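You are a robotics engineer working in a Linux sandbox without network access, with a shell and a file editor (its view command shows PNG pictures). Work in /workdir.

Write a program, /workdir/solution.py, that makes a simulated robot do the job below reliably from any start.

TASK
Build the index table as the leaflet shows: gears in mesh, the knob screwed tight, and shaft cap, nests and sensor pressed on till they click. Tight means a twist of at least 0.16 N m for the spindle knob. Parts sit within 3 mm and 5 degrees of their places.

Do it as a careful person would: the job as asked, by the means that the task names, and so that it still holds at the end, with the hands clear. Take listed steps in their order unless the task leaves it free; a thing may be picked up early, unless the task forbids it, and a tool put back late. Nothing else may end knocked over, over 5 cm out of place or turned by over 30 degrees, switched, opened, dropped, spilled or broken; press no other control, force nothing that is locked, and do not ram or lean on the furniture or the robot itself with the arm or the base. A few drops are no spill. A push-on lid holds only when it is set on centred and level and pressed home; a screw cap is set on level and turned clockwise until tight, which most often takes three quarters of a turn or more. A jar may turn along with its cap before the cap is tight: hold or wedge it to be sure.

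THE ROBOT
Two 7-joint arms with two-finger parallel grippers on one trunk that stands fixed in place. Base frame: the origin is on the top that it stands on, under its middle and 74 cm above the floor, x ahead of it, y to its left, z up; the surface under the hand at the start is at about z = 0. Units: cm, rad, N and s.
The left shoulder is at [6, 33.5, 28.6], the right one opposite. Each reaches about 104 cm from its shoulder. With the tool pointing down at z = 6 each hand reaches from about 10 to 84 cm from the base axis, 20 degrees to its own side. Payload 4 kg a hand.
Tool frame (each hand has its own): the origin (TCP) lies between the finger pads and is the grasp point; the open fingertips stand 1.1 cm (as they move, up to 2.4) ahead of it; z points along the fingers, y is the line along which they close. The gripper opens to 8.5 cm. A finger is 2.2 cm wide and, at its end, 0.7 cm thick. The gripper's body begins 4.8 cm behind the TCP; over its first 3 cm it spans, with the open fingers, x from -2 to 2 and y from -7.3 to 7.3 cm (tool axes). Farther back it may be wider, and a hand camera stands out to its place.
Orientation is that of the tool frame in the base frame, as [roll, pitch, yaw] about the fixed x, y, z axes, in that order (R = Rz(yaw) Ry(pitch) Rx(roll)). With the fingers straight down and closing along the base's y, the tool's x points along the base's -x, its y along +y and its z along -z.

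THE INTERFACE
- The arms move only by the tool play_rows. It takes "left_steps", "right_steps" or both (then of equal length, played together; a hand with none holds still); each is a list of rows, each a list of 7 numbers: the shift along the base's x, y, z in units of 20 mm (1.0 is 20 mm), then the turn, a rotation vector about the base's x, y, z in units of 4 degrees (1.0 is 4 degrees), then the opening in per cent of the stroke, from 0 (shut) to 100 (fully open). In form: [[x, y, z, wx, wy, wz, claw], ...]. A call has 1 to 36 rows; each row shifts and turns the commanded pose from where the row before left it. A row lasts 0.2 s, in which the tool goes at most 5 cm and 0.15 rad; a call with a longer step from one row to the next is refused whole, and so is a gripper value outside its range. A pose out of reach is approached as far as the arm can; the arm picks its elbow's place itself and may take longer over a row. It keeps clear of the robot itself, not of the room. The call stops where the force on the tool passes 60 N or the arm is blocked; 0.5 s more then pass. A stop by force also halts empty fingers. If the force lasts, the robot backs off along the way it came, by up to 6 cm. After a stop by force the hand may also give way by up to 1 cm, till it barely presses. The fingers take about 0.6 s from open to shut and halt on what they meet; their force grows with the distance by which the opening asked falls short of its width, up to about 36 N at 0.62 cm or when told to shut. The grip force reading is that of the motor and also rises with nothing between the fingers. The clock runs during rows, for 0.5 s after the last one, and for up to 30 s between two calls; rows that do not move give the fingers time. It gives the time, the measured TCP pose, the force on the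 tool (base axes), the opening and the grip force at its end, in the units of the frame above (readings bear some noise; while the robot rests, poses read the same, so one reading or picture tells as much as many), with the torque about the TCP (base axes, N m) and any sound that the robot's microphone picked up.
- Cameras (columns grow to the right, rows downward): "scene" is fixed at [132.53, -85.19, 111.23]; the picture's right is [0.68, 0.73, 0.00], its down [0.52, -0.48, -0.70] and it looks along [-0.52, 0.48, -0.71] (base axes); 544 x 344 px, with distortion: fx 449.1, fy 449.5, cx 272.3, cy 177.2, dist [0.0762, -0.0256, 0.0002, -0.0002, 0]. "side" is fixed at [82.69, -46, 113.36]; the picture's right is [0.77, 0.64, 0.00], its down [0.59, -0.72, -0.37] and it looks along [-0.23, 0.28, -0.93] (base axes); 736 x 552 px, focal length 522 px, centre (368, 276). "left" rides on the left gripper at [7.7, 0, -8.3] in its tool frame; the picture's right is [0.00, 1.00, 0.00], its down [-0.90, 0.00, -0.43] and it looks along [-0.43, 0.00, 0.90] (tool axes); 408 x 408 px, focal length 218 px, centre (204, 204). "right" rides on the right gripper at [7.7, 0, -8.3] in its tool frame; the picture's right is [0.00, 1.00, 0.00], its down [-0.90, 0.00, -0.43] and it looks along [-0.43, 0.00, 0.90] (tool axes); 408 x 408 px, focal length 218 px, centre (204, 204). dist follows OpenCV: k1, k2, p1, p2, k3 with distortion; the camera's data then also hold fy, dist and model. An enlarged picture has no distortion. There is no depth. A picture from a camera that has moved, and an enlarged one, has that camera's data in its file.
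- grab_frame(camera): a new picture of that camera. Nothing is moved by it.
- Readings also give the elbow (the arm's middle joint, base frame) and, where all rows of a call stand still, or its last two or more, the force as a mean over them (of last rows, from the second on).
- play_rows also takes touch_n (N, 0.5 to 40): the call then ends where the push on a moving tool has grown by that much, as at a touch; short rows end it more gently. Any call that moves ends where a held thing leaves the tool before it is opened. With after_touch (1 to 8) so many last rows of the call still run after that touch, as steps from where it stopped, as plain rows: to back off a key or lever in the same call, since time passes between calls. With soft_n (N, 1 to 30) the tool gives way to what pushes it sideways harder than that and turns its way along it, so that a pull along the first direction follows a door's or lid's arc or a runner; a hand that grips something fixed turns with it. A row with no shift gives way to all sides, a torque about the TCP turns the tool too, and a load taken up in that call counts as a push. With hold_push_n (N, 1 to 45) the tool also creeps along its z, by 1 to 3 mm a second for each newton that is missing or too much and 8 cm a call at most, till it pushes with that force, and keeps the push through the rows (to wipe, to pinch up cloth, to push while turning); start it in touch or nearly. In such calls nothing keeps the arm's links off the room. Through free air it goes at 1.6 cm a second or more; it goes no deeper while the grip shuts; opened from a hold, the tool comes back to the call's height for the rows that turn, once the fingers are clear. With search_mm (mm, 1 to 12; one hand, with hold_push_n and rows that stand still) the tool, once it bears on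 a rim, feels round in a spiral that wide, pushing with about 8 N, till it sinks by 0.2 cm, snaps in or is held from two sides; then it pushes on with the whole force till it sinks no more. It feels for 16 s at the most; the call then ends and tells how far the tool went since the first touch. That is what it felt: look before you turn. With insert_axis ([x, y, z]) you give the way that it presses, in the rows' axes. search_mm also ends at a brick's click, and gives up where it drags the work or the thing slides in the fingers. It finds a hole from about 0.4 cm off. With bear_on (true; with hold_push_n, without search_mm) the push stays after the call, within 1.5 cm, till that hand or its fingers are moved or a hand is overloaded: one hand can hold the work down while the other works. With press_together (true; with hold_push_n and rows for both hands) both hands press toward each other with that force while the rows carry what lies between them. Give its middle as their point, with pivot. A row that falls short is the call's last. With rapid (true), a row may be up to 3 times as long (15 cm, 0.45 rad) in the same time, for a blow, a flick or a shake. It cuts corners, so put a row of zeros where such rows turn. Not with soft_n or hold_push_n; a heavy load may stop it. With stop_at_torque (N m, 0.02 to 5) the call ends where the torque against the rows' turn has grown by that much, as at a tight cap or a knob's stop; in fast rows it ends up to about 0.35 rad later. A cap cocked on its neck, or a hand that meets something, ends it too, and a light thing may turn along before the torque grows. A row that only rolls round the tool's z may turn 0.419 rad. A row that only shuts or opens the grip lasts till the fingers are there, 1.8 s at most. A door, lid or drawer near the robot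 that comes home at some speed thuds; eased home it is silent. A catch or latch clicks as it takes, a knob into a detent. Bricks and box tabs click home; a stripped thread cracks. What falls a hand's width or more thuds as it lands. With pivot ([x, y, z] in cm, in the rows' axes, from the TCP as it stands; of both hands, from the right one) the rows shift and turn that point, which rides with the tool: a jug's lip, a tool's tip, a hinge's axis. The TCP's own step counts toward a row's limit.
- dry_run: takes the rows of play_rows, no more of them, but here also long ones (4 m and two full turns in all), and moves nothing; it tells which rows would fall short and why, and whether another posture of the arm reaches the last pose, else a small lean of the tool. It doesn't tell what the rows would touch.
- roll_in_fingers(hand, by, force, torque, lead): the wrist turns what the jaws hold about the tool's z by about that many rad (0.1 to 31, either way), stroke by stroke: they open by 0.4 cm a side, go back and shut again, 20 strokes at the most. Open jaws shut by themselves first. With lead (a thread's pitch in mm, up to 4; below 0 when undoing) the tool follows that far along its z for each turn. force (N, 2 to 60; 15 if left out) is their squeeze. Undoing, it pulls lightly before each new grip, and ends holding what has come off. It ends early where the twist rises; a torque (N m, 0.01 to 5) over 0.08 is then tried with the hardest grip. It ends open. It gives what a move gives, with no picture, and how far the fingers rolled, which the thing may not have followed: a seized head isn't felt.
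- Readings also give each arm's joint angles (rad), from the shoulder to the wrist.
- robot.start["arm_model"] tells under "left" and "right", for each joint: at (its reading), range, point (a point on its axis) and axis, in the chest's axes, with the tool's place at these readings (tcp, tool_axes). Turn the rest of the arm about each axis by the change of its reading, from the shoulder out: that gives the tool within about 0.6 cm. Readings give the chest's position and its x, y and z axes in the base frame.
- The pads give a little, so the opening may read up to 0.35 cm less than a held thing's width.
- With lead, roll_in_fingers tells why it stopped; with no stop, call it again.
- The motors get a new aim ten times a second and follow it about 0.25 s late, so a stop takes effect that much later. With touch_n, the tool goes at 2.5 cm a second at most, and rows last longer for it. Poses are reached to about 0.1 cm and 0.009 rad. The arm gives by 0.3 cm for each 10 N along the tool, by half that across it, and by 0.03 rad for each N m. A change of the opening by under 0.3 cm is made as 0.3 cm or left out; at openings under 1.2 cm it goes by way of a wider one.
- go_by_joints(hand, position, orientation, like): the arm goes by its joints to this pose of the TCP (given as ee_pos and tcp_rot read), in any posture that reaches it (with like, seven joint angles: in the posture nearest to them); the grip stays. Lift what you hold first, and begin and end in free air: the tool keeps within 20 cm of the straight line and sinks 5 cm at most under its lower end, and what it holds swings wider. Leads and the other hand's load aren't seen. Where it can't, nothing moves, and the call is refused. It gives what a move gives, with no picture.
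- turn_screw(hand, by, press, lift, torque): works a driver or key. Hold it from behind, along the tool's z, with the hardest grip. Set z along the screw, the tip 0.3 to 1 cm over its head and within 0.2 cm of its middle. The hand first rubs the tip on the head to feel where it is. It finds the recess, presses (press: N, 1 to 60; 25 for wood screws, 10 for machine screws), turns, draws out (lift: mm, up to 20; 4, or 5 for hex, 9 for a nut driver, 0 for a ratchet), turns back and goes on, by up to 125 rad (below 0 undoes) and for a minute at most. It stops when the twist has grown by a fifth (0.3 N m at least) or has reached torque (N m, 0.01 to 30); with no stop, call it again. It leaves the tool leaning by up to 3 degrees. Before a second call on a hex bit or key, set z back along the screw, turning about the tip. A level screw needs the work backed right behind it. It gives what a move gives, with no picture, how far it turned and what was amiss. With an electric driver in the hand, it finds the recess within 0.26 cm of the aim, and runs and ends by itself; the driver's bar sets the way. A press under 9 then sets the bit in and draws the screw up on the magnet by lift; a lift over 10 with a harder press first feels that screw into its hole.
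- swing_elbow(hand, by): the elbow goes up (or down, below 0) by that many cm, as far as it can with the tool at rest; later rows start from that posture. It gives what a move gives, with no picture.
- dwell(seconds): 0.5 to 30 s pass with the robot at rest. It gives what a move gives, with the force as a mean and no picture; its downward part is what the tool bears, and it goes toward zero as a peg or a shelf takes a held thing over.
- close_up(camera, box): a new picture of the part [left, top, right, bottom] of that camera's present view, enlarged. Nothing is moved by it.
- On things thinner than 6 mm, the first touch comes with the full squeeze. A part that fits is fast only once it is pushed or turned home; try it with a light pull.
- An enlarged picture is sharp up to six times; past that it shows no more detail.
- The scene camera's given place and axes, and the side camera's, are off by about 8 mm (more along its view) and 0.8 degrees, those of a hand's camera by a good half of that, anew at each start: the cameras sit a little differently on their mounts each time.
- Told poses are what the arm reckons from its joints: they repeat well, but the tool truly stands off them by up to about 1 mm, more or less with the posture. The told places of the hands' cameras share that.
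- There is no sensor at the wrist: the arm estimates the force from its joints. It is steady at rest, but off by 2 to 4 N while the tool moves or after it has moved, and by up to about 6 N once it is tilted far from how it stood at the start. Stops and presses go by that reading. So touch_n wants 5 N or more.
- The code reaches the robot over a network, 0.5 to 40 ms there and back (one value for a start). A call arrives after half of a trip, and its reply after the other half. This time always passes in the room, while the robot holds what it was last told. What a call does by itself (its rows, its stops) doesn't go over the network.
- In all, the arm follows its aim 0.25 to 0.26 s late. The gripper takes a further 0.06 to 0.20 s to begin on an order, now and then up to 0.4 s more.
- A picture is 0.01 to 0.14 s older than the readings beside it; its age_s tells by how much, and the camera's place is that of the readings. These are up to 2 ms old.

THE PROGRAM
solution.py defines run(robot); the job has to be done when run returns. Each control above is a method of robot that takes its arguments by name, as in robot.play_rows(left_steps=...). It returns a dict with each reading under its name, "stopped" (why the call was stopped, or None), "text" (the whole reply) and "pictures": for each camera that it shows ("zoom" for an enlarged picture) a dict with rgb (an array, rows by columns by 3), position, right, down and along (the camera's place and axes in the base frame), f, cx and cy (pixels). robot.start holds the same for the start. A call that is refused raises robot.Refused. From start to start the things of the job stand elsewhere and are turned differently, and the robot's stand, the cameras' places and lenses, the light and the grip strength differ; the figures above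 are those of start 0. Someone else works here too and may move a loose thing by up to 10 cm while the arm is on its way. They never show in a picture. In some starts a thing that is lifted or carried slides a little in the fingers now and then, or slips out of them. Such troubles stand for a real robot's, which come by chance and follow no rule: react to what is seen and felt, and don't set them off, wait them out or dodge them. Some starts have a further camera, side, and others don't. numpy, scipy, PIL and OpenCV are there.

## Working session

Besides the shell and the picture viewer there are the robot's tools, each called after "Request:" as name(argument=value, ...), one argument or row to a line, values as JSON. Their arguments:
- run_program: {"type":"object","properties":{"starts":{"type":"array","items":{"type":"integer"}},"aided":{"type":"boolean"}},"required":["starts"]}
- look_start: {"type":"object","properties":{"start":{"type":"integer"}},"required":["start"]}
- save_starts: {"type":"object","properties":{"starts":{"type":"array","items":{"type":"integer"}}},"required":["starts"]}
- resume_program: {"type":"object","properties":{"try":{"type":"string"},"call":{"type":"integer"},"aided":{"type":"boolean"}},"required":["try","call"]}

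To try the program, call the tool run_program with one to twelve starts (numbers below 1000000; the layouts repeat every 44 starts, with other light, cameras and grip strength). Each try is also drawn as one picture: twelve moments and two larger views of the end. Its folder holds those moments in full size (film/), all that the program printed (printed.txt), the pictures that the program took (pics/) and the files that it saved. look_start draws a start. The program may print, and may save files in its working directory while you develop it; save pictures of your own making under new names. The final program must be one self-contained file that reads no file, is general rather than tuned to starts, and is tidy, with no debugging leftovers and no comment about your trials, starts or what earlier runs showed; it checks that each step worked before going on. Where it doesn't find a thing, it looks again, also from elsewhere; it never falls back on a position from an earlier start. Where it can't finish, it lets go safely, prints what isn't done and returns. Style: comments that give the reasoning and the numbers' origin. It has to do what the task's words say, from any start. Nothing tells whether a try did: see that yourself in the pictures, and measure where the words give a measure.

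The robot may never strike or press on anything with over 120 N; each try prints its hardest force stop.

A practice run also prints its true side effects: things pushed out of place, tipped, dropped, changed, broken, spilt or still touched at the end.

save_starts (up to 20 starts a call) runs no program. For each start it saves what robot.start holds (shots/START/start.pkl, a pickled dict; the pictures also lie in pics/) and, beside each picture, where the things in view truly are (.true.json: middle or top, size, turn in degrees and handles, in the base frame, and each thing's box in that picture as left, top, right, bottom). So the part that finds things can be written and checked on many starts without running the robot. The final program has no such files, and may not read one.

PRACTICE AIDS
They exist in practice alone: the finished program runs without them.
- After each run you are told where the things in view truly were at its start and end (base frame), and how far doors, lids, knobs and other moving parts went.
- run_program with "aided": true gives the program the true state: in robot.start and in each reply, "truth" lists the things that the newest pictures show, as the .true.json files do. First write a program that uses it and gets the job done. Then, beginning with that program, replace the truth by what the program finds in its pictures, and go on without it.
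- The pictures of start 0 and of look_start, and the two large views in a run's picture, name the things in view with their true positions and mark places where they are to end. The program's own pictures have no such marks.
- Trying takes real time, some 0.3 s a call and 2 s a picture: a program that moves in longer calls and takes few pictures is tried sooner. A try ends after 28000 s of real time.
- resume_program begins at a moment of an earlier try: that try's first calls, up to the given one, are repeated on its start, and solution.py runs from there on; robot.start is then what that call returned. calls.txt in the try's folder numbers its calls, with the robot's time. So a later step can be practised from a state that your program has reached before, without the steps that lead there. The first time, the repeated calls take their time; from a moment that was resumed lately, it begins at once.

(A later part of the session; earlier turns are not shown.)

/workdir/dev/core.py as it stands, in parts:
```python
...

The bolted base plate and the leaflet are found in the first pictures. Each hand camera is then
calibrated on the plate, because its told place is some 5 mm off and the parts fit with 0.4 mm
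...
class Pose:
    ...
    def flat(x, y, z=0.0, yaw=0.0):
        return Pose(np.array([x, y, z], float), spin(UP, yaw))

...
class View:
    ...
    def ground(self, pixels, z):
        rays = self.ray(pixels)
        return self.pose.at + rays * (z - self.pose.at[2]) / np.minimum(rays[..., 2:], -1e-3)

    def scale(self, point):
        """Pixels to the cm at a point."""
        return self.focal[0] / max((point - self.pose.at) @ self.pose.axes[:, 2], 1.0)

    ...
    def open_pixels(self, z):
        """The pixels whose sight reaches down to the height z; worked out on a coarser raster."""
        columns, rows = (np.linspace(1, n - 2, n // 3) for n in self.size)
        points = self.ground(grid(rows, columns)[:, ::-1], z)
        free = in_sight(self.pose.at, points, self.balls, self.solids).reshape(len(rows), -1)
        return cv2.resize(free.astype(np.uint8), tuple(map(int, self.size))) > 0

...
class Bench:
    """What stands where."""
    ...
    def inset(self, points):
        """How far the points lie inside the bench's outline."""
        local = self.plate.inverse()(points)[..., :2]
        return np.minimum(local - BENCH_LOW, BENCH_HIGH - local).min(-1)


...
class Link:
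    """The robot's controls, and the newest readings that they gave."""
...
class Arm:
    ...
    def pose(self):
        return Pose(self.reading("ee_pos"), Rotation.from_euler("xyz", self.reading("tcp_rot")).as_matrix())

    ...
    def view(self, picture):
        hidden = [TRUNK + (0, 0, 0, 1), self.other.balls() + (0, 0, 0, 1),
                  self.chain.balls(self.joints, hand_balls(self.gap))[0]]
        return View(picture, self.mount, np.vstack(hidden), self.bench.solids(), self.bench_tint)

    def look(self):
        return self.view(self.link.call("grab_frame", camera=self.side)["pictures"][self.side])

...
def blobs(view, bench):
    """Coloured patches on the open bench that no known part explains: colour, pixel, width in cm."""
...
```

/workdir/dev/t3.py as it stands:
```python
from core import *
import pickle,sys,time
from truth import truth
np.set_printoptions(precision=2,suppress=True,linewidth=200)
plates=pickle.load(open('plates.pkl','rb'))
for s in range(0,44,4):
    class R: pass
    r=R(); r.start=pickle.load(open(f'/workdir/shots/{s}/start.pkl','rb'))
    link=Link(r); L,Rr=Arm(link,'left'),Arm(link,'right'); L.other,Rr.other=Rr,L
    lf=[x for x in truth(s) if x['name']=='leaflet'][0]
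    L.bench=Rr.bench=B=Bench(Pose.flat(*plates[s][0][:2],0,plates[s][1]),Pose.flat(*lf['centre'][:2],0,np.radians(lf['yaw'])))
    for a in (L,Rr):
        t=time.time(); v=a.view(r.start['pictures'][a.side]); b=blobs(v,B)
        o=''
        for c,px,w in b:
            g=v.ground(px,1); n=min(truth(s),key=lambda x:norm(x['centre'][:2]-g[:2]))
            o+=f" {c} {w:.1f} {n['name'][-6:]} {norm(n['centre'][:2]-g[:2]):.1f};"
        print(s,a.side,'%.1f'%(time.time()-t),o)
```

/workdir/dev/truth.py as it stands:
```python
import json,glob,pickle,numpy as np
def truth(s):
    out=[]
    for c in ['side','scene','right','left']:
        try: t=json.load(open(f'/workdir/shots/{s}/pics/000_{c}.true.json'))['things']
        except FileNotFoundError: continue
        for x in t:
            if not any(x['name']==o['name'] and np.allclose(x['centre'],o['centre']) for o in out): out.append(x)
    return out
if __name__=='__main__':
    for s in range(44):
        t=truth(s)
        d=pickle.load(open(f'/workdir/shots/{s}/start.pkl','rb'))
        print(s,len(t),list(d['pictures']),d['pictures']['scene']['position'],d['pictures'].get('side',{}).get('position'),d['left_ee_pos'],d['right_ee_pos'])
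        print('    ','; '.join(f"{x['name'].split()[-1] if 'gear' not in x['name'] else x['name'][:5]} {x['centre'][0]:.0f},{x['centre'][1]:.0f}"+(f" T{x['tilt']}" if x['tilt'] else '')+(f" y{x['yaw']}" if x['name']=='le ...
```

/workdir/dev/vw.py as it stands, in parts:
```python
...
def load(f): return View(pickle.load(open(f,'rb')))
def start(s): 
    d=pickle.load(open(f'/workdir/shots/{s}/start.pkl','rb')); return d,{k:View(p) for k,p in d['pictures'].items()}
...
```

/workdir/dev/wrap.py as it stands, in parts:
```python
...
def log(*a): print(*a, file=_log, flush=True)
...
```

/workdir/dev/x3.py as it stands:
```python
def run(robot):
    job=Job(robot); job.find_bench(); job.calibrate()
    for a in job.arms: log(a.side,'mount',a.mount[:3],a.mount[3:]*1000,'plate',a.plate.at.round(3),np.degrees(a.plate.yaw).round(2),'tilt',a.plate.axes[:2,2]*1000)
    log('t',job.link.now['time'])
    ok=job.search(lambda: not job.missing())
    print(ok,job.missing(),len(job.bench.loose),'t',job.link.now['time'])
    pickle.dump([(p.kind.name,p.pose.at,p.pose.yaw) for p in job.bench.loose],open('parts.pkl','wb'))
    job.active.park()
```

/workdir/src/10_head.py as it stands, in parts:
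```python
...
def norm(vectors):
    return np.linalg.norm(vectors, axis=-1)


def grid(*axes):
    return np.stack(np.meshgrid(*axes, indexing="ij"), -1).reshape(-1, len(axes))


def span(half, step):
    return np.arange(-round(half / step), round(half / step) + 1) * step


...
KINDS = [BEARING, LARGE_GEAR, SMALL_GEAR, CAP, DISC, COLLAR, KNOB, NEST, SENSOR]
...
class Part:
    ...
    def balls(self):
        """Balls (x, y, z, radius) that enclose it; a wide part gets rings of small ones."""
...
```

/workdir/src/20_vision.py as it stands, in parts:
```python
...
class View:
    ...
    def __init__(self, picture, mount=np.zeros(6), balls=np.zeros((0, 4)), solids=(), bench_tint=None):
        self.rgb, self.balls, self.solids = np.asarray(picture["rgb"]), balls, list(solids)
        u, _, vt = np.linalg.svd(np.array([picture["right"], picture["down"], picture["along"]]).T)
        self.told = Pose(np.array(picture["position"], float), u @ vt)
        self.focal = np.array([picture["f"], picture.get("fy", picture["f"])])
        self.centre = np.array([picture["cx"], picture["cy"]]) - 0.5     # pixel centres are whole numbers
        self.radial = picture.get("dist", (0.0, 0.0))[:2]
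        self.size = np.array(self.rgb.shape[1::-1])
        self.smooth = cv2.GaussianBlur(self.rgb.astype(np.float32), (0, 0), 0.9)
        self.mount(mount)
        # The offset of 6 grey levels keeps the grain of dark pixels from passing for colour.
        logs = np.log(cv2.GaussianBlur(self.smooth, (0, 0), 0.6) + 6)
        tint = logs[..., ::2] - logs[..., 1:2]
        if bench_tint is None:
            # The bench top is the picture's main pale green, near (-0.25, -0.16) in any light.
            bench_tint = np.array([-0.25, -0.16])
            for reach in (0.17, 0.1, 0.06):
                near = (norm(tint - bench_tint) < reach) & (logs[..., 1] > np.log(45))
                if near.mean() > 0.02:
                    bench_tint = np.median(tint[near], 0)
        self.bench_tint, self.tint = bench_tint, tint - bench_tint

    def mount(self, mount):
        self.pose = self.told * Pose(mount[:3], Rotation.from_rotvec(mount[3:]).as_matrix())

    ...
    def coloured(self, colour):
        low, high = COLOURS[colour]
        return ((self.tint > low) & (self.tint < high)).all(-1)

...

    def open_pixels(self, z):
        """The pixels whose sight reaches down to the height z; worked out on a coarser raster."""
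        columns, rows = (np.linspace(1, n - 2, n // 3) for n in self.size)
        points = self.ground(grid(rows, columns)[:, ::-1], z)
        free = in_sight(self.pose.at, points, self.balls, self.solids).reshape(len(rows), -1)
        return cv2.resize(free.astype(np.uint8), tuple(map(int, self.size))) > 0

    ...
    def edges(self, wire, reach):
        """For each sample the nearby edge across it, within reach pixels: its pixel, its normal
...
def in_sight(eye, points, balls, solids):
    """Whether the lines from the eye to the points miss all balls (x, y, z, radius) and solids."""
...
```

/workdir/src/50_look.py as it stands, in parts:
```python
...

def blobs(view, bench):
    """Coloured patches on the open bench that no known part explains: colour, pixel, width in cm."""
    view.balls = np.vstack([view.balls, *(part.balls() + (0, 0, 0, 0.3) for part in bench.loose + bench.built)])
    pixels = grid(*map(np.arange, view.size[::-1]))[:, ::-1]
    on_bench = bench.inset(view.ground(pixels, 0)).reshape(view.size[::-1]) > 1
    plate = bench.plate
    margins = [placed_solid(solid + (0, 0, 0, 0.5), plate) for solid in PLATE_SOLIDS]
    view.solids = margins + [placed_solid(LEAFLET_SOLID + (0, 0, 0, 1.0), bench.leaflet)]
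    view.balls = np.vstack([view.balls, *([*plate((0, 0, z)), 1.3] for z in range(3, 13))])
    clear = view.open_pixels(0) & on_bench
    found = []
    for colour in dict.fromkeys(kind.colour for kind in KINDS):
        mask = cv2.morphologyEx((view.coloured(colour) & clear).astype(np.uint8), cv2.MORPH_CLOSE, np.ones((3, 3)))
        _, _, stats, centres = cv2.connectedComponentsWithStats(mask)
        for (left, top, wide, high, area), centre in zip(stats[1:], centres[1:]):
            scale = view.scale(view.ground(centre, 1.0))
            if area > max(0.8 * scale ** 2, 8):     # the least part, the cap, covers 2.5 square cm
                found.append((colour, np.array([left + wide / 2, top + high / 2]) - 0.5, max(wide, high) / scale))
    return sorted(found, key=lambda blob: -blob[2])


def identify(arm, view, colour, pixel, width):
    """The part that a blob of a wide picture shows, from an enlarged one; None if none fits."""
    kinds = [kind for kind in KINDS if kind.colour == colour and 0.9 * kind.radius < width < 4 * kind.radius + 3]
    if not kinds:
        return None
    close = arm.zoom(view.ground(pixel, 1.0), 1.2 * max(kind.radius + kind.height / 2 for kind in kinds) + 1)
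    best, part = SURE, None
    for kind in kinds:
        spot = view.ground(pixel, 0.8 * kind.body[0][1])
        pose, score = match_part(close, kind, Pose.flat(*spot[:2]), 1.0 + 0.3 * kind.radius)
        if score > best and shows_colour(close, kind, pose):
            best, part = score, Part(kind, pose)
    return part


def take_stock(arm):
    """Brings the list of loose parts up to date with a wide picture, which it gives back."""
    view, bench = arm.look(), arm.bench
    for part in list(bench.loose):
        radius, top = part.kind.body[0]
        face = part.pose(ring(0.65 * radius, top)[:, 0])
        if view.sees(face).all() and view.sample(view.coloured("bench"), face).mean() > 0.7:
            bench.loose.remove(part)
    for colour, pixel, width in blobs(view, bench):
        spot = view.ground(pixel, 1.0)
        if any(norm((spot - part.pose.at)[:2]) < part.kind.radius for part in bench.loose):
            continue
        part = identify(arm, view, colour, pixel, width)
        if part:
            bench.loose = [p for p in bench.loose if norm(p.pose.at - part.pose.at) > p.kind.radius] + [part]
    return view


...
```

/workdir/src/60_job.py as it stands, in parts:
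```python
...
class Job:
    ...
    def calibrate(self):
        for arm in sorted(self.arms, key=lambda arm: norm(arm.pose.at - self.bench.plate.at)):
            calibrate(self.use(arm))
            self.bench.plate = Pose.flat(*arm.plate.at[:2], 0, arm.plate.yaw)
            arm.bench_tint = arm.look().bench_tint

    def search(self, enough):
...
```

```bash
cd /workdir/dev; cat > t4.py <<'E'
from core import *
import pickle,sys,time
from truth import truth
plates=pickle.load(open('plates.pkl','rb'))
ims=[]
for s,h in [(0,0),(0,1),(40,1),(36,1),(24,0),(12,1),(20,1),(16,1)]:
    class R: pass
    r=R(); r.start=pickle.load(open(f'/workdir/shots/{s}/start.pkl','rb'))
    link=Link(r); L,Rr=Arm(link,'left'),Arm(link,'right'); L.other,Rr.other=Rr,L
    lf=[x for x in truth(s) if x['name']=='leaflet'][0]
    L.bench=Rr.bench=B=Bench(Pose.flat(*plates[s][0][:2],0,plates[s][1]),Pose.flat(*lf['centre'][:2],0,np.radians(lf['yaw'])))
    a=(L,Rr)[h]; v=a.view(r.start['pictures'][a.side]); b=blobs(v,B)
    im=(255*(v.rgb[:,:,::-1]/255.)**.7).astype(np.uint8).copy()
    c,_=cv2.findContours(v.open_pixels(0).astype(np.uint8),cv2.RETR_LIST,cv2.CHAIN_APPROX_NONE); cv2.drawContours(im,c,-1,(255,255,0),1)
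    for c,px,w in b: cv2.circle(im,tuple(px.astype(int)),int(w/2*v.scale(v.ground(px,1)))+2,(255,0,255),1); cv2.putText(im,c[0],tuple(px.astype(int)+5),0,.5,(0,255,255),1)
    ims.append(im); print(v.bench_tint)
cv2.imwrite('a.png',np.vstack([np.hstack(ims[:4]),np.hstack(ims[4:])]))
E
python3 t4.py
```

```text
[-0.2327373  -0.15430808]
[-0.25181198 -0.16259718]
[-0.25 -0.16]
[-0.28363895 -0.21269608]
[-0.22573054 -0.19650888]
[-0.27920723 -0.11345768]
[-0.29751587 -0.10660863]
[-0.24871206 -0.15385962]
```

View /workdir/dev/a.png

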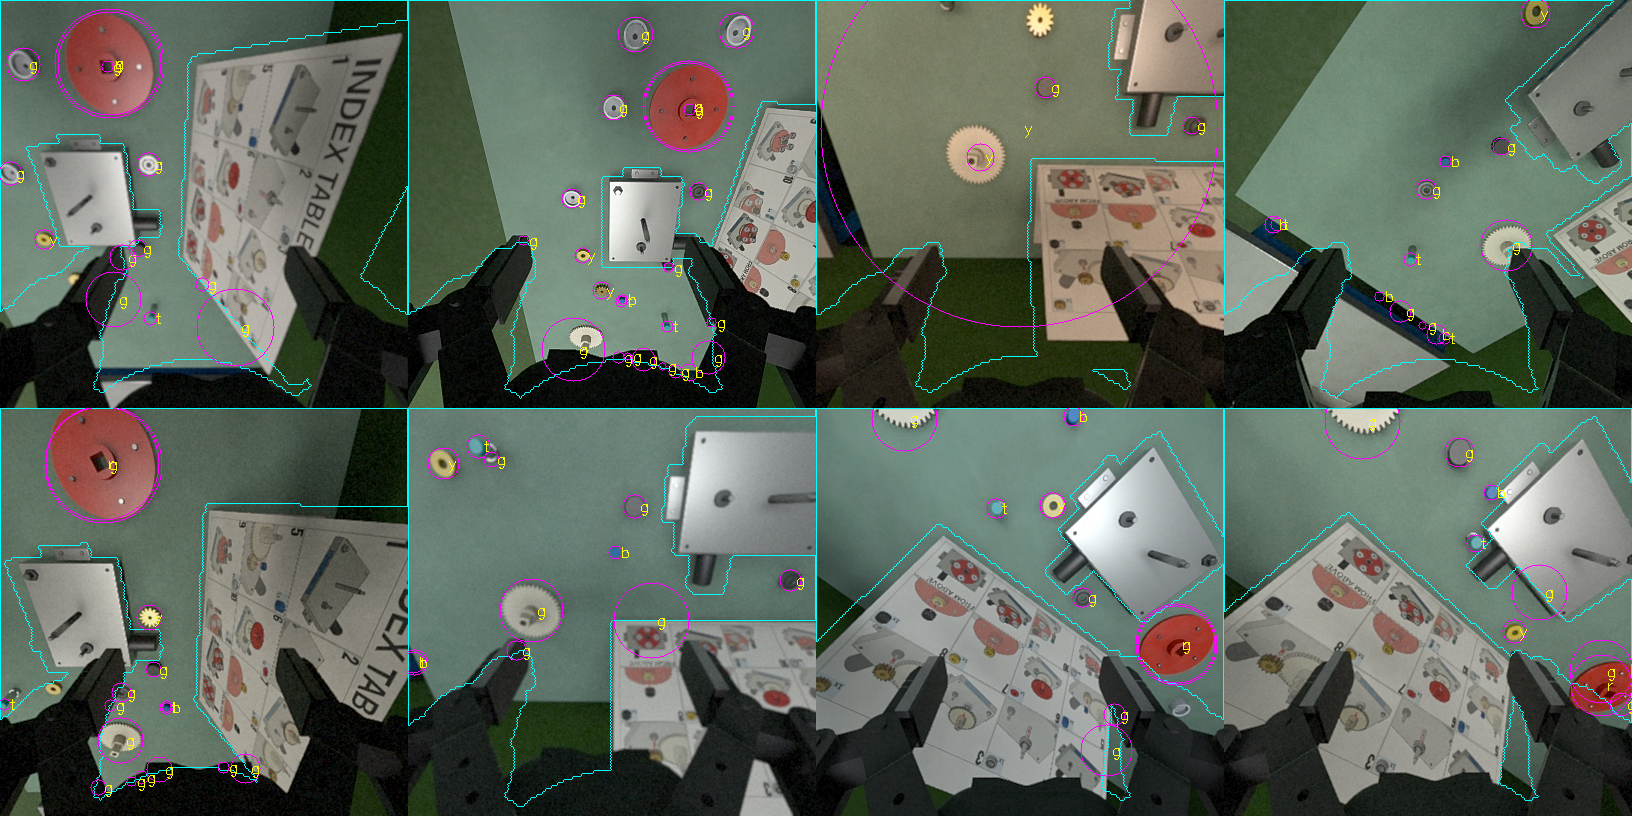

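```bash
cd /workdir; python3 - <<'E'
s=open('src/20_vision.py').read()
a=s.index("        if bench_tint is None:"); b=s.index("        self.bench_tint, self.tint")
s=s[:a]+'''        if bench_tint is None:
            # The bench top is the picture's main pale green: (-0.25, -0.16), give or take 0.15 of cast.
            lit = tint[logs[..., 1] > np.log(40)][::5]
            trials = grid(span(0.3, 0.02), span(0.3, 0.02)) + (-0.25, -0.16)
            counts = np.array([(norm(lit[::9] - trial) < 0.04).sum() for trial in trials])
            bench_tint = trials[np.argmax((counts + 1) * np.exp(-(norm(trials - trials.mean(0)) / 0.2) ** 2))]
'''+s[b:]
open('src/20_vision.py','w').write(s)
s=open('src/50_look.py').read()
a=s.index("def blobs("); b=s.index("def identify(")
s=s[:a]+'''def open_bench(view, bench):
    """The pixels in which bare bench or a new part is to be expected."""
    known = [part.balls() for part in bench.loose + bench.built]
    spindle = [[*bench.plate((0, 0, z)), 1.0] for z in range(3, 13)]
    solids = [solid + (0, 0, 0, 0.5) for solid in bench.solids()]
    pixels = grid(*map(np.arange, view.size[::-1]))[:, ::-1]
    on_bench = bench.inset(view.ground(pixels, 0)).reshape(view.size[::-1]) > 1
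    return on_bench & view.open_pixels(0, np.vstack([view.balls, spindle, *known]) + (0, 0, 0, 0.35), solids)


def blobs(view, clear):
    """Coloured patches among the clear pixels, the widest first: colour, pixel, width in cm."""
    found, block = [], np.ones((3, 3))
    for colour in dict.fromkeys(kind.colour for kind in KINDS):
        # Closing joins up a ring's glints, opening drops the fringes along other things' edges.
        mask = cv2.morphologyEx((view.coloured(colour) & clear).astype(np.uint8), cv2.MORPH_CLOSE, block)
        _, _, stats, centres = cv2.connectedComponentsWithStats(cv2.morphologyEx(mask, cv2.MORPH_OPEN, block))
        for (left, top, wide, high, area), centre in zip(stats[1:], centres[1:]):
            scale = view.scale(view.ground(centre, 1.0))
            if area > max(0.8 * scale ** 2, 0.2 * max(wide, high) ** 2):    # the cap covers 2.5 square cm
                found.append((colour, np.array([left + wide / 2, top + high / 2]) - 0.5, max(wide, high) / scale))
    return sorted(found, key=lambda blob: -blob[2])


'''+s[b:]
s=s.replace('''    view, bench = arm.look(), arm.bench
    for part in list(bench.loose):''','''    view, bench = arm.look(), arm.bench
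    clear = open_bench(view, bench)
    if clear.mean() > 0.05:
        view.balance(clear)
        arm.bench_tint = view.bench_tint
    for part in list(bench.loose):''').replace("in blobs(view, bench):","in blobs(view, open_bench(view, bench)):")
open('src/50_look.py','w').write(s)
s=open('src/20_vision.py').read()
s=s.replace('''    def open_pixels(self, z):''','''    def open_pixels(self, z, balls=None, solids=None):''').replace('''        free = in_sight(self.pose.at, points, self.balls, self.solids).reshape(len(rows), -1)''','''        free = in_sight(self.pose.at, points, self.balls if balls is None else balls, solids or self.solids)
        free = free.reshape(len(rows), -1)''')
s=s.replace('''    def mount(self, mount):''','''    def balance(self, bench_pixels):
        offset = np.median(self.tint[bench_pixels], 0)
        self.bench_tint, self.tint = self.bench_tint + offset, self.tint - offset

    def mount(self, mount):''')
open('src/20_vision.py','w').write(s)
s=open('src/60_job.py').read()
s=s.replace("            arm.bench_tint = arm.look().bench_tint\n","")
open('src/60_job.py','w').write(s)
E
dev/build.sh dev/x3.py dev/wrap.py; cd dev; sed -i 's/b=blobs(v,B)/v.balance(open_bench(v,B)); b=blobs(v,open_bench(v,B))/' t3.py t4.py; python3 t3.py | cut -c1-260; python3 t1.py | cut -c1-150 | awk 'NR%4==1'
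```

```text
0 left 0.4  red 17.7 x disc 0.4; grey 5.2 e nest 0.1; grey 4.6 earing 0.2; grey 4.3 e nest 1.0; yellow 4.2 collar 0.7; teal 2.7 sensor 5.5; grey 2.5 e knob 0.7; grey 1.9 e knob 15.7; grey 1.2 x disc 0.3;
0 right 0.4  red 16.4 x disc 0.9; grey 11.1 e gear 2.6; grey 5.4 e nest 0.4; grey 5.3 e nest 0.4; grey 4.6 e nest 0.4; grey 4.1 e nest 0.6; yellow 4.0 l gear 1.2; yellow 3.7 collar 1.2; grey 3.2 earing 0.7; teal 2.5 sensor 3.4; grey 1.5 x disc 0.3; blue 1.5 ft
4 left 0.4  red 17.6 x disc 1.2; grey 11.7 e gear 0.3; yellow 4.1 l gear 0.3; grey 4.1 e nest 0.1; grey 2.9 e knob 0.7; yellow 1.3 collar 1.5;
4 right 0.4  red 16.6 x disc 0.6; grey 6.2 e gear 3.4; grey 5.5 e nest 0.2; grey 4.9 e nest 0.0; grey 4.5 e nest 0.3; yellow 3.6 collar 0.8; yellow 3.5 l gear 1.4; teal 3.0 sensor 3.8; grey 2.8 l gear 0.9; grey 2.7 earing 0.7; grey 2.6 e knob 0.7; blue 1.8 ft 
8 left 0.3  red 16.0 x disc 0.9; grey 5.4 e nest 0.7; grey 4.5 e nest 0.7; grey 4.0 e nest 1.3; grey 2.9 e knob 0.6;
8 right 0.4  red 14.8 x disc 4.9; grey 11.8 e gear 0.7; grey 5.1 e nest 0.6; grey 4.8 earing 0.9; yellow 4.1 collar 0.9; teal 3.0 sensor 1.6; grey 2.8 e gear 19.3; grey 2.8 e knob 0.7; blue 1.8 ft cap 0.7;
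12 left 0.3  red 12.6 x disc 1.6; grey 4.6 e nest 0.8; grey 4.5 e nest 0.9; grey 4.5 e nest 0.6; grey 4.3 e nest 1.1;
12 right 0.3  grey 11.4 e gear 1.7; yellow 4.3 collar 0.9; blue 3.9 e gear 29.0; grey 3.3 e knob 0.8; grey 3.2 earing 0.9; teal 2.9 sensor 1.9; blue 1.9 ft cap 0.8; grey 1.6 sensor 0.2;
16 left 0.4  red 15.3 x disc 0.8; grey 5.7 e nest 1.2; grey 4.9 e nest 0.8; grey 4.6 e nest 0.9; grey 4.5 e nest 0.7; yellow 4.2 collar 1.1;
16 right 0.3  red 11.6 x disc 3.0; grey 9.6 e gear 4.3; grey 6.2 x disc 29.7; yellow 3.9 collar 0.5; grey 3.8 e knob 0.2; teal 2.6 sensor 0.8; grey 2.3 x disc 24.8; blue 1.9 ft cap 0.1; grey 1.9 sensor 11.3;
20 left 0.3  red 16.2 x disc 0.8; grey 5.0 e nest 1.1; grey 4.6 e nest 0.8; grey 4.4 e nest 0.6;
20 right 0.4  red 15.9 x disc 0.3; grey 8.6 e gear 5.3; yellow 3.8 collar 0.6; grey 3.4 earing 0.6; teal 2.7 sensor 0.4; blue 2.2 ft cap 0.7;
24 left 0.3  red 16.1 x disc 0.2; grey 9.4 e gear 1.1; yellow 4.5 l gear 0.5; grey 2.7 e knob 0.4; grey 2.5 ft cap 24.4; grey 1.9 ft cap 18.9; blue 1.7 ft cap 0.7; teal 1.4 sensor 4.6; grey 1.4 earing 0.8;
24 right 0.4  red 12.1 x disc 3.6; grey 9.5 e gear 2.0; grey 5.0 e nest 0.8; yellow 4.1 l gear 0.7; yellow 3.7 collar 0.7; grey 2.7 e knob 0.6; teal 2.4 sensor 3.5;
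28 left 0.3  red 15.1 x disc 3.9; grey 12.1 e gear 0.8; grey 4.8 e knob 30.4; yellow 3.8 collar 0.5; grey 2.5 e knob 0.2; grey 1.1 e knob 27.0;
28 right 0.3  grey 11.7 e gear 0.3; yellow 4.9 l gear 0.2; grey 4.7 earing 0.1; yellow 4.1 collar 0.3; teal 2.6 sensor 2.4; grey 2.4 e knob 0.5; blue 1.9 ft cap 0.2;
32 left 0.3  red 16.4 x disc 0.9; grey 5.2 e nest 0.6; grey 4.4 e nest 0.4; grey 3.5 e nest 1.2;
32 right 0.3  red 12.0 x disc 7.0; grey 11.8 e gear 0.2; grey 5.0 e nest 1.0; grey 4.9 earing 0.4; yellow 3.9 collar 0.3; yellow 3.1 l gear 1.9; teal 3.0 sensor 1.7; grey 2.8 e knob 1.0; grey 1.9 e nest 36.9; blue 1.8 ft cap 0.4;
36 left 0.3  grey 12.0 e gear 0.9; grey 5.0 e nest 0.5; grey 2.9 e knob 0.9; grey 2.2 e nest 13.0; grey 1.9 e gear 18.6; blue 1.5 sensor 22.0;
36 right 0.4  grey 11.6 e gear 0.7; blue 4.9 sensor 31.9; yellow 4.1 collar 0.3; grey 3.6 earing 0.4; blue 2.7 sensor 32.3; teal 2.7 sensor 2.7; grey 2.7 e knob 0.2; blue 1.8 ft cap 0.3;
40 left 0.3  red 15.6 x disc 3.9; grey 5.1 e nest 0.3; grey 4.3 earing 0.2;
40 right 0.3  grey 11.8 e gear 0.4; yellow 4.5 l gear 0.6; grey 3.5 earing 0.1; grey 3.5 e knob 0.1; grey 2.7 l gear 1.2;
 0 | [53. -7.] 0 1.99 leaf err [ 0.3 -1.4] -2 1.93 | [53. -7.] 2 1.75 leaf err [-0.8 -0.5] 2 1.58 [-2.3 31.4] 2.1 2.2
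 4 | [53. -6.] 0 1.84 leaf err [ 0.1 -0.5] -1 1.77 | [53. -6.] 0 1.57 leaf err [ 0.1 -0.5] -1 1.27 [13.9 27.5] 2.8 2.7
 8 | [29. 22.] -90 1.89 leaf err [ 0.2 -0.8] 0 1.79 | [29. 22.] -90 1.58 leaf err [ 0.2 -0.8] 0 1.31 [ 2.2 30.8] 3.2 3.4
12 | [28. 27.] -90 1.83 leaf err [-1.4  0.7] 0 1.33 | [28. 28.] -90 1.49 leaf err [-1.4 -0.3] -2 1.00 [ 1.7 32.4] 2.0 2.1
16 | [35. 24.] -134 1.77 leaf err [-0.1  0.3] -3 1.27 | [35. 24.] -134 1.38 leaf err [-0.1  0.3] -1 0.63 [ 7.1 32.3] 2.3 2.5
20 | [36. 24.] -134 1.76 leaf err [0.1 1.3] 3 1.40 | [36. 24.] -132 1.64 leaf err [-0.5  0.4] 1 0.98 [ 5.  29.8] 2.1 2.3
24 | [53. -7.] 0 1.67 leaf err [ 1.  -0.6] -2 1.72 | [53. -7.] 0 1.58 leaf err [ 0.  -0.6] -2 1.28 [ 4.  33.6] 2.1 2.4
28 | [ 33. -21.] -46 1.77 leaf err [-0.8  0.3] 0 1.97 | [ 33. -21.] -46 1.53 leaf err [-1.5 -1.8] 0 1.36 [ 0.8 31.3] 2.0 2.5
32 | [29. 22.] -90 1.71 leaf err [-0.3  0.1] 0 1.61 | [29. 22.] -88 1.50 leaf err [0.1 0. ] -0 1.25 [10.1 27.3] 2.1 2.1
36 | [ 34. -21.] -46 1.72 leaf err [ 1.6 -0.6] -1 1.65 | [ 35. -23.] -46 1.50 leaf err [ 0.5 -0.5] -1 1.08 [ 1.4 31.3] 2.0 2.1
40 | [ 24. -23.] -88 1.50 leaf err [-0.6 -0.2] 1 1.84 | [ 24. -23.] -88 1.18 leaf err [-0.6 -0.2] 1 1.59 [ 6.8 30.6] 2.1 2.3
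```

Request:
run_program(
  starts=[0,2,33,40],
)

```text
start 0: the program ran to its end; ended at 83 s after 44 calls; force stops 0; side effects: none; picture: runs/009_start0/film.png
truly, at the start (base frame, cm): bearing middle [46.6, 6.5, 0.5], turned 147.0 degrees; large gear middle [99.9, -21.5, 2.6], turned 61.0 degrees; small gear middle [77.9, -16.0, 0.7], turned 22.0 degrees; index disc middle [29.4, 1.5, 1.2], turned 2.0 degrees; collar middle [65.2, -20.8, 0.5], turned -174.0 degrees; shaft cap middle [81.8, -10.0, 0.7], turned 135.0 degrees; spindle knob middle [67.9, 2.1, 1.0], turned 101.0 degrees; position sensor middle [89.1, 3.6, 2.3], turned -167.0 degrees; workpiece nest middle [29.1, -13.1, 0.9], turned 166.0 degrees; workpiece nest middle [48.4, -22.4, 0.9], turned -161.0 degrees; workpiece nest middle [17.8, -9.5, 0.9], turned 101.0 degrees; workpiece nest middle [17.2, 7.6, 0.9], turned -125.0 degrees; leaflet middle [50.7, 24.4, 13.3], turned -5.0 degrees
truly, at the end (base frame, cm): bearing middle [46.6, 6.5, 0.5], turned 147.0 degrees; large gear middle [99.9, -21.5, 2.6], turned 61.0 degrees; small gear middle [77.9, -16.0, 0.7], turned 22.0 degrees; index disc middle [29.4, 1.5, 1.2], turned 2.0 degrees; collar middle [65.2, -20.8, 0.5], turned -174.0 degrees; shaft cap middle [81.8, -10.0, 0.7], turned 135.0 degrees; spindle knob middle [67.9, 2.1, 1.0], turned 101.0 degrees; position sensor middle [89.1, 3.6, 2.3], turned -167.0 degrees; workpiece nest middle [29.1, -13.1, 0.9], turned 166.0 degrees; workpiece nest middle [48.4, -22.4, 0.9], turned -161.0 degrees; workpiece nest middle [17.8, -9.5, 0.9], turned 101.0 degrees; workpiece nest middle [17.2, 7.6, 0.9], turned -125.0 degrees; leaflet middle [50.7, 24.4,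 13.3], turned -5.0 degrees
True [] 12 t 79.4
real 108 cpu 18 rss 213

start 2: the program ran to its end; ended at 99 s after 51 calls; force stops 0; side effects: none; picture: runs/009_start2/film.png
truly, at the start (base frame, cm): bearing middle [16.8, 26.9, 0.5], turned 152.0 degrees; large gear middle [19.4, 4.4, 2.6], turned -157.0 degrees; small gear middle [46.4, 11.8, 0.7], turned -150.0 degrees; index disc middle [58.6, 31.7, 1.2], turned 44.0 degrees; collar middle [0.4, 19.6, 0.5], turned -88.0 degrees; shaft cap middle [13.6, 13.0, 0.7], turned 109.0 degrees; spindle knob middle [8.8, 22.5, 1.0], turned 102.0 degrees; position sensor middle [11.2, -1.8, 2.3], turned -132.0 degrees; workpiece nest middle [49.6, 43.1, 0.9], turned -141.0 degrees; workpiece nest middle [32.9, 37.0, 0.9], turned -36.0 degrees; workpiece nest middle [72.3, 55.9, 0.9], turned -138.0 degrees; workpiece nest middle [58.5, 55.4, 0.9], turned 85.0 degrees; leaflet middle [54.6, -2.9, 13.3], turned -141.0 degrees
truly, at the end (base frame, cm): bearing middle [16.8, 26.9, 0.5], turned 152.0 degrees; large gear middle [19.4, 4.4, 2.6], turned -157.0 degrees; small gear middle [46.4, 11.8, 0.7], turned -150.0 degrees; index disc middle [58.6, 31.7, 1.2], turned 44.0 degrees; collar middle [0.4, 19.6, 0.5], turned -88.0 degrees; shaft cap middle [13.6, 13.0, 0.7], turned 109.0 degrees; spindle knob middle [8.8, 22.5, 1.0], turned 102.0 degrees; position sensor middle [11.2, -1.8, 2.3], turned -132.0 degrees; workpiece nest middle [49.6, 43.1, 0.9], turned -141.0 degrees; workpiece nest middle [32.9, 37.0, 0.9], turned -36.0 degrees; workpiece nest middle [72.3, 55.9, 0.9], turned -138.0 degrees; workpiece nest middle [58.5, 55.4, 0.9], turned 85.0 degrees
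True [] 12 t 90.8
real 132 cpu 27 rss 214

start 33: the program crashed; ended at 68 s after 24 calls; force stops 0; side effects: none; picture: runs/009_start33/film.png
truly, at the start (base frame, cm): bearing middle [3.5, -70.1, 0.5], turned -55.0 degrees; large gear middle [9.1, -57.4, 2.6], turned 88.0 degrees; small gear middle [22.4, -66.5, 0.7], turned 53.0 degrees; index disc middle [27.0, -1.2, 1.2], turned 90.0 degrees; collar middle [28.9, -38.8, 0.5], turned -47.0 degrees; shaft cap middle [25.4, -47.6, 0.7], turned -147.0 degrees; spindle knob middle [33.9, -65.0, 1.0], turned -6.0 degrees; position sensor middle [40.2, -49.4, 2.3], turned -121.0 degrees; workpiece nest middle [7.4, -19.7, 0.9], turned 85.0 degrees; workpiece nest middle [6.1, 10.6, 0.9], turned -165.0 degrees; workpiece nest middle [34.3, 12.5, 0.9], turned -86.0 degrees; workpiece nest middle [1.6, -11.0, 0.9], turned 96.0 degrees; leaflet middle [50.0, -25.0, 13.3], turned -92.0 degrees
truly, at the end (base frame, cm): bearing middle [3.5, -70.1, 0.5], turned -55.0 degrees; large gear middle [9.1, -57.4, 2.6], turned 88.0 degrees; small gear middle [22.4, -66.5, 0.7], turned 53.0 degrees; index disc middle [27.0, -1.2, 1.2], turned 90.0 degrees; collar middle [28.9, -38.8, 0.5], turned -47.0 degrees; shaft cap middle [25.4, -47.6, 0.7], turned -147.0 degrees; spindle knob middle [33.9, -65.0, 1.0], turned -6.0 degrees; position sensor middle [40.2, -49.4, 2.3], turned -121.0 degrees; workpiece nest middle [7.4, -19.7, 0.9], turned 85.0 degrees; workpiece nest middle [6.1, 10.6, 0.9], turned -165.0 degrees; workpiece nest middle [34.3, 12.5, 0.9], turned -86.0 degrees; workpiece nest middle [1.6, -11.0, 0.9], turned 96.0 degrees; leaflet middle [50.0, -25.0, 13.3], turned -92.0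 degrees
real 84 cpu 14 rss 214
Traceback (most recent call last):
  File "solution.py", line 1134, in run
    try: _run(Rec(robot))
         ~~~~^^^^^^^^^^^^
  File "solution.py", line 1079, in run
    job=Job(robot); job.find_bench(); job.calibrate()
                                      ~~~~~~~~~~~~~^^
  File "solution.py", line 1049, in calibrate
    calibrate(self.use(arm))
    ~~~~~~~~~^^^^^^^^^^^^^^^
  File "solution.py", line 910, in calibrate
    arm.travel(stand)
    ~~~~~~~~~~^^^^^^^
  File "solution.py", line 826, in travel
    raise Trouble(f"the {self.side} arm can't reach there")
<run_path>.Trouble: the right arm can't reach there

start 40: the program crashed; ended at 67 s after 24 calls; force stops 0; side effects: none; picture: runs/009_start40/film.png
truly, at the start (base frame, cm): bearing middle [37.5, -20.4, 0.5], turned 23.0 degrees; large gear middle [43.2, -62.0, 2.6], turned 79.0 degrees; small gear middle [22.0, -50.2, 0.7], turned -152.0 degrees; index disc middle [22.8, 14.0, 1.2], turned -178.0 degrees; collar middle [11.8, -59.5, 0.5], turned 160.0 degrees; shaft cap middle [13.7, -36.1, 0.7], turned 166.0 degrees; spindle knob middle [31.2, -48.8, 1.0], turned 60.0 degrees; position sensor middle [19.7, -64.4, 2.3], turned 57.0 degrees; workpiece nest middle [30.9, -4.2, 0.9], turned 25.0 degrees; workpiece nest middle [19.9, -5.1, 0.9], turned 166.0 degrees; workpiece nest middle [13.5, -23.1, 0.9], turned 57.0 degrees; workpiece nest middle [-2.3, -16.5, 0.9], turned -114.0 degrees; leaflet middle [54.8, -28.7, 13.3], turned -91.0 degrees
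truly, at the end (base frame, cm): bearing middle [37.5, -20.4, 0.5], turned 23.0 degrees; large gear middle [43.2, -62.0, 2.6], turned 79.0 degrees; small gear middle [22.0, -50.2, 0.7], turned -152.0 degrees; index disc middle [22.8, 14.0, 1.2], turned -178.0 degrees; collar middle [11.8, -59.5, 0.5], turned 160.0 degrees; shaft cap middle [13.7, -36.1, 0.7], turned 166.0 degrees; spindle knob middle [31.2, -48.8, 1.0], turned 60.0 degrees; position sensor middle [19.7, -64.4, 2.3], turned 57.0 degrees; workpiece nest middle [30.9, -4.2, 0.9], turned 25.0 degrees; workpiece nest middle [19.9, -5.1, 0.9], turned 166.0 degrees; workpiece nest middle [13.5, -23.1, 0.9], turned 57.0 degrees; workpiece nest middle [-2.3, -16.5, 0.9], turned -114.0 degrees; leaflet middle [54.8, -28.7, 13.3], turned -91.0 degrees
real 82 cpu 13 rss 215
Traceback (most recent call last):
  File "solution.py", line 1134, in run
    try: _run(Rec(robot))
         ~~~~^^^^^^^^^^^^
  File "solution.py", line 1079, in run
    job=Job(robot); job.find_bench(); job.calibrate()
                                      ~~~~~~~~~~~~~^^
  File "solution.py", line 1049, in calibrate
    calibrate(self.use(arm))
    ~~~~~~~~~^^^^^^^^^^^^^^^
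  File "solution.py", line 910, in calibrate
    arm.travel(stand)
    ~~~~~~~~~~^^^^^^^
  File "solution.py", line 826, in travel
    raise Trouble(f"the {self.side} arm can't reach there")
<run_path>.Trouble: the right arm can't reach there
```

```bash
cd /workdir; cat > dev/acc.py <<'E'
import pickle,sys,numpy as np
from truth import truth
for d in sys.argv[1:]:
    s=int(d.split('start')[1]); o=''
    for n,at,yaw in pickle.load(open(d+'/parts.pkl','rb')):
        t=min(truth(s%44),key=lambda x:np.linalg.norm(x['centre'][:2]-at[:2])); e=at[:2]-t['centre'][:2]
        per={'large gear':90,'small gear':360/14,'index disc':90}.get(n)
        o+=f"{n[-5:]}{'' if n in t['name'] else '!!'} {e[0]:.2f},{e[1]:.2f}"+(f" y{(np.degrees(yaw)-t['yaw']+per/2)%per-per/2:.1f}" if per else '')+'; '
    print(o)
E
cd dev; python3 acc.py ../runs/009_start0 ../runs/009_start2; grep -v "blob" ../runs/009_start2/dev.txt | cut -c1-200; grep -c None ../runs/009_start[02]/dev.txt
```

```text
 disc 0.12,0.05 y-0.0; nest 0.04,0.04; ollar 0.11,0.03; aring 0.09,0.10;  knob 0.10,0.09; nest 0.06,0.11; nest 0.10,0.13; nest 0.12,0.08;  gear -0.07,0.29 y32.8;  gear 0.02,0.21 y-0.2; ensor -0.04,0.16; t cap 0.02,0.21; 
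nest 0.01,0.02; aring 0.02,0.02; ollar -0.04,0.02;  knob -0.01,-0.01; t cap -0.01,0.04;  disc 0.00,-0.02 y-0.2; nest 0.03,0.06; nest -0.04,-0.06; nest -0.04,0.01;  gear 0.08,0.03 y-0.2;  gear -0.05,0.08 y0.5; ensor -0.03,-0.04; 
left mount [ 0.   -0.44  0.48] [ 10.36   2.57 -10.67] plate [36.05 23.4   0.01] -134.9 tilt [1.36 0.22]
right mount [ 0.11 -0.26  0.72] [-3.58 -3.15 -2.99] plate [36.06 23.35  0.01] -135.0 tilt [0.95 0.85]
t 79.6
../runs/009_start0/dev.txt:0
../runs/009_start2/dev.txt:5
```

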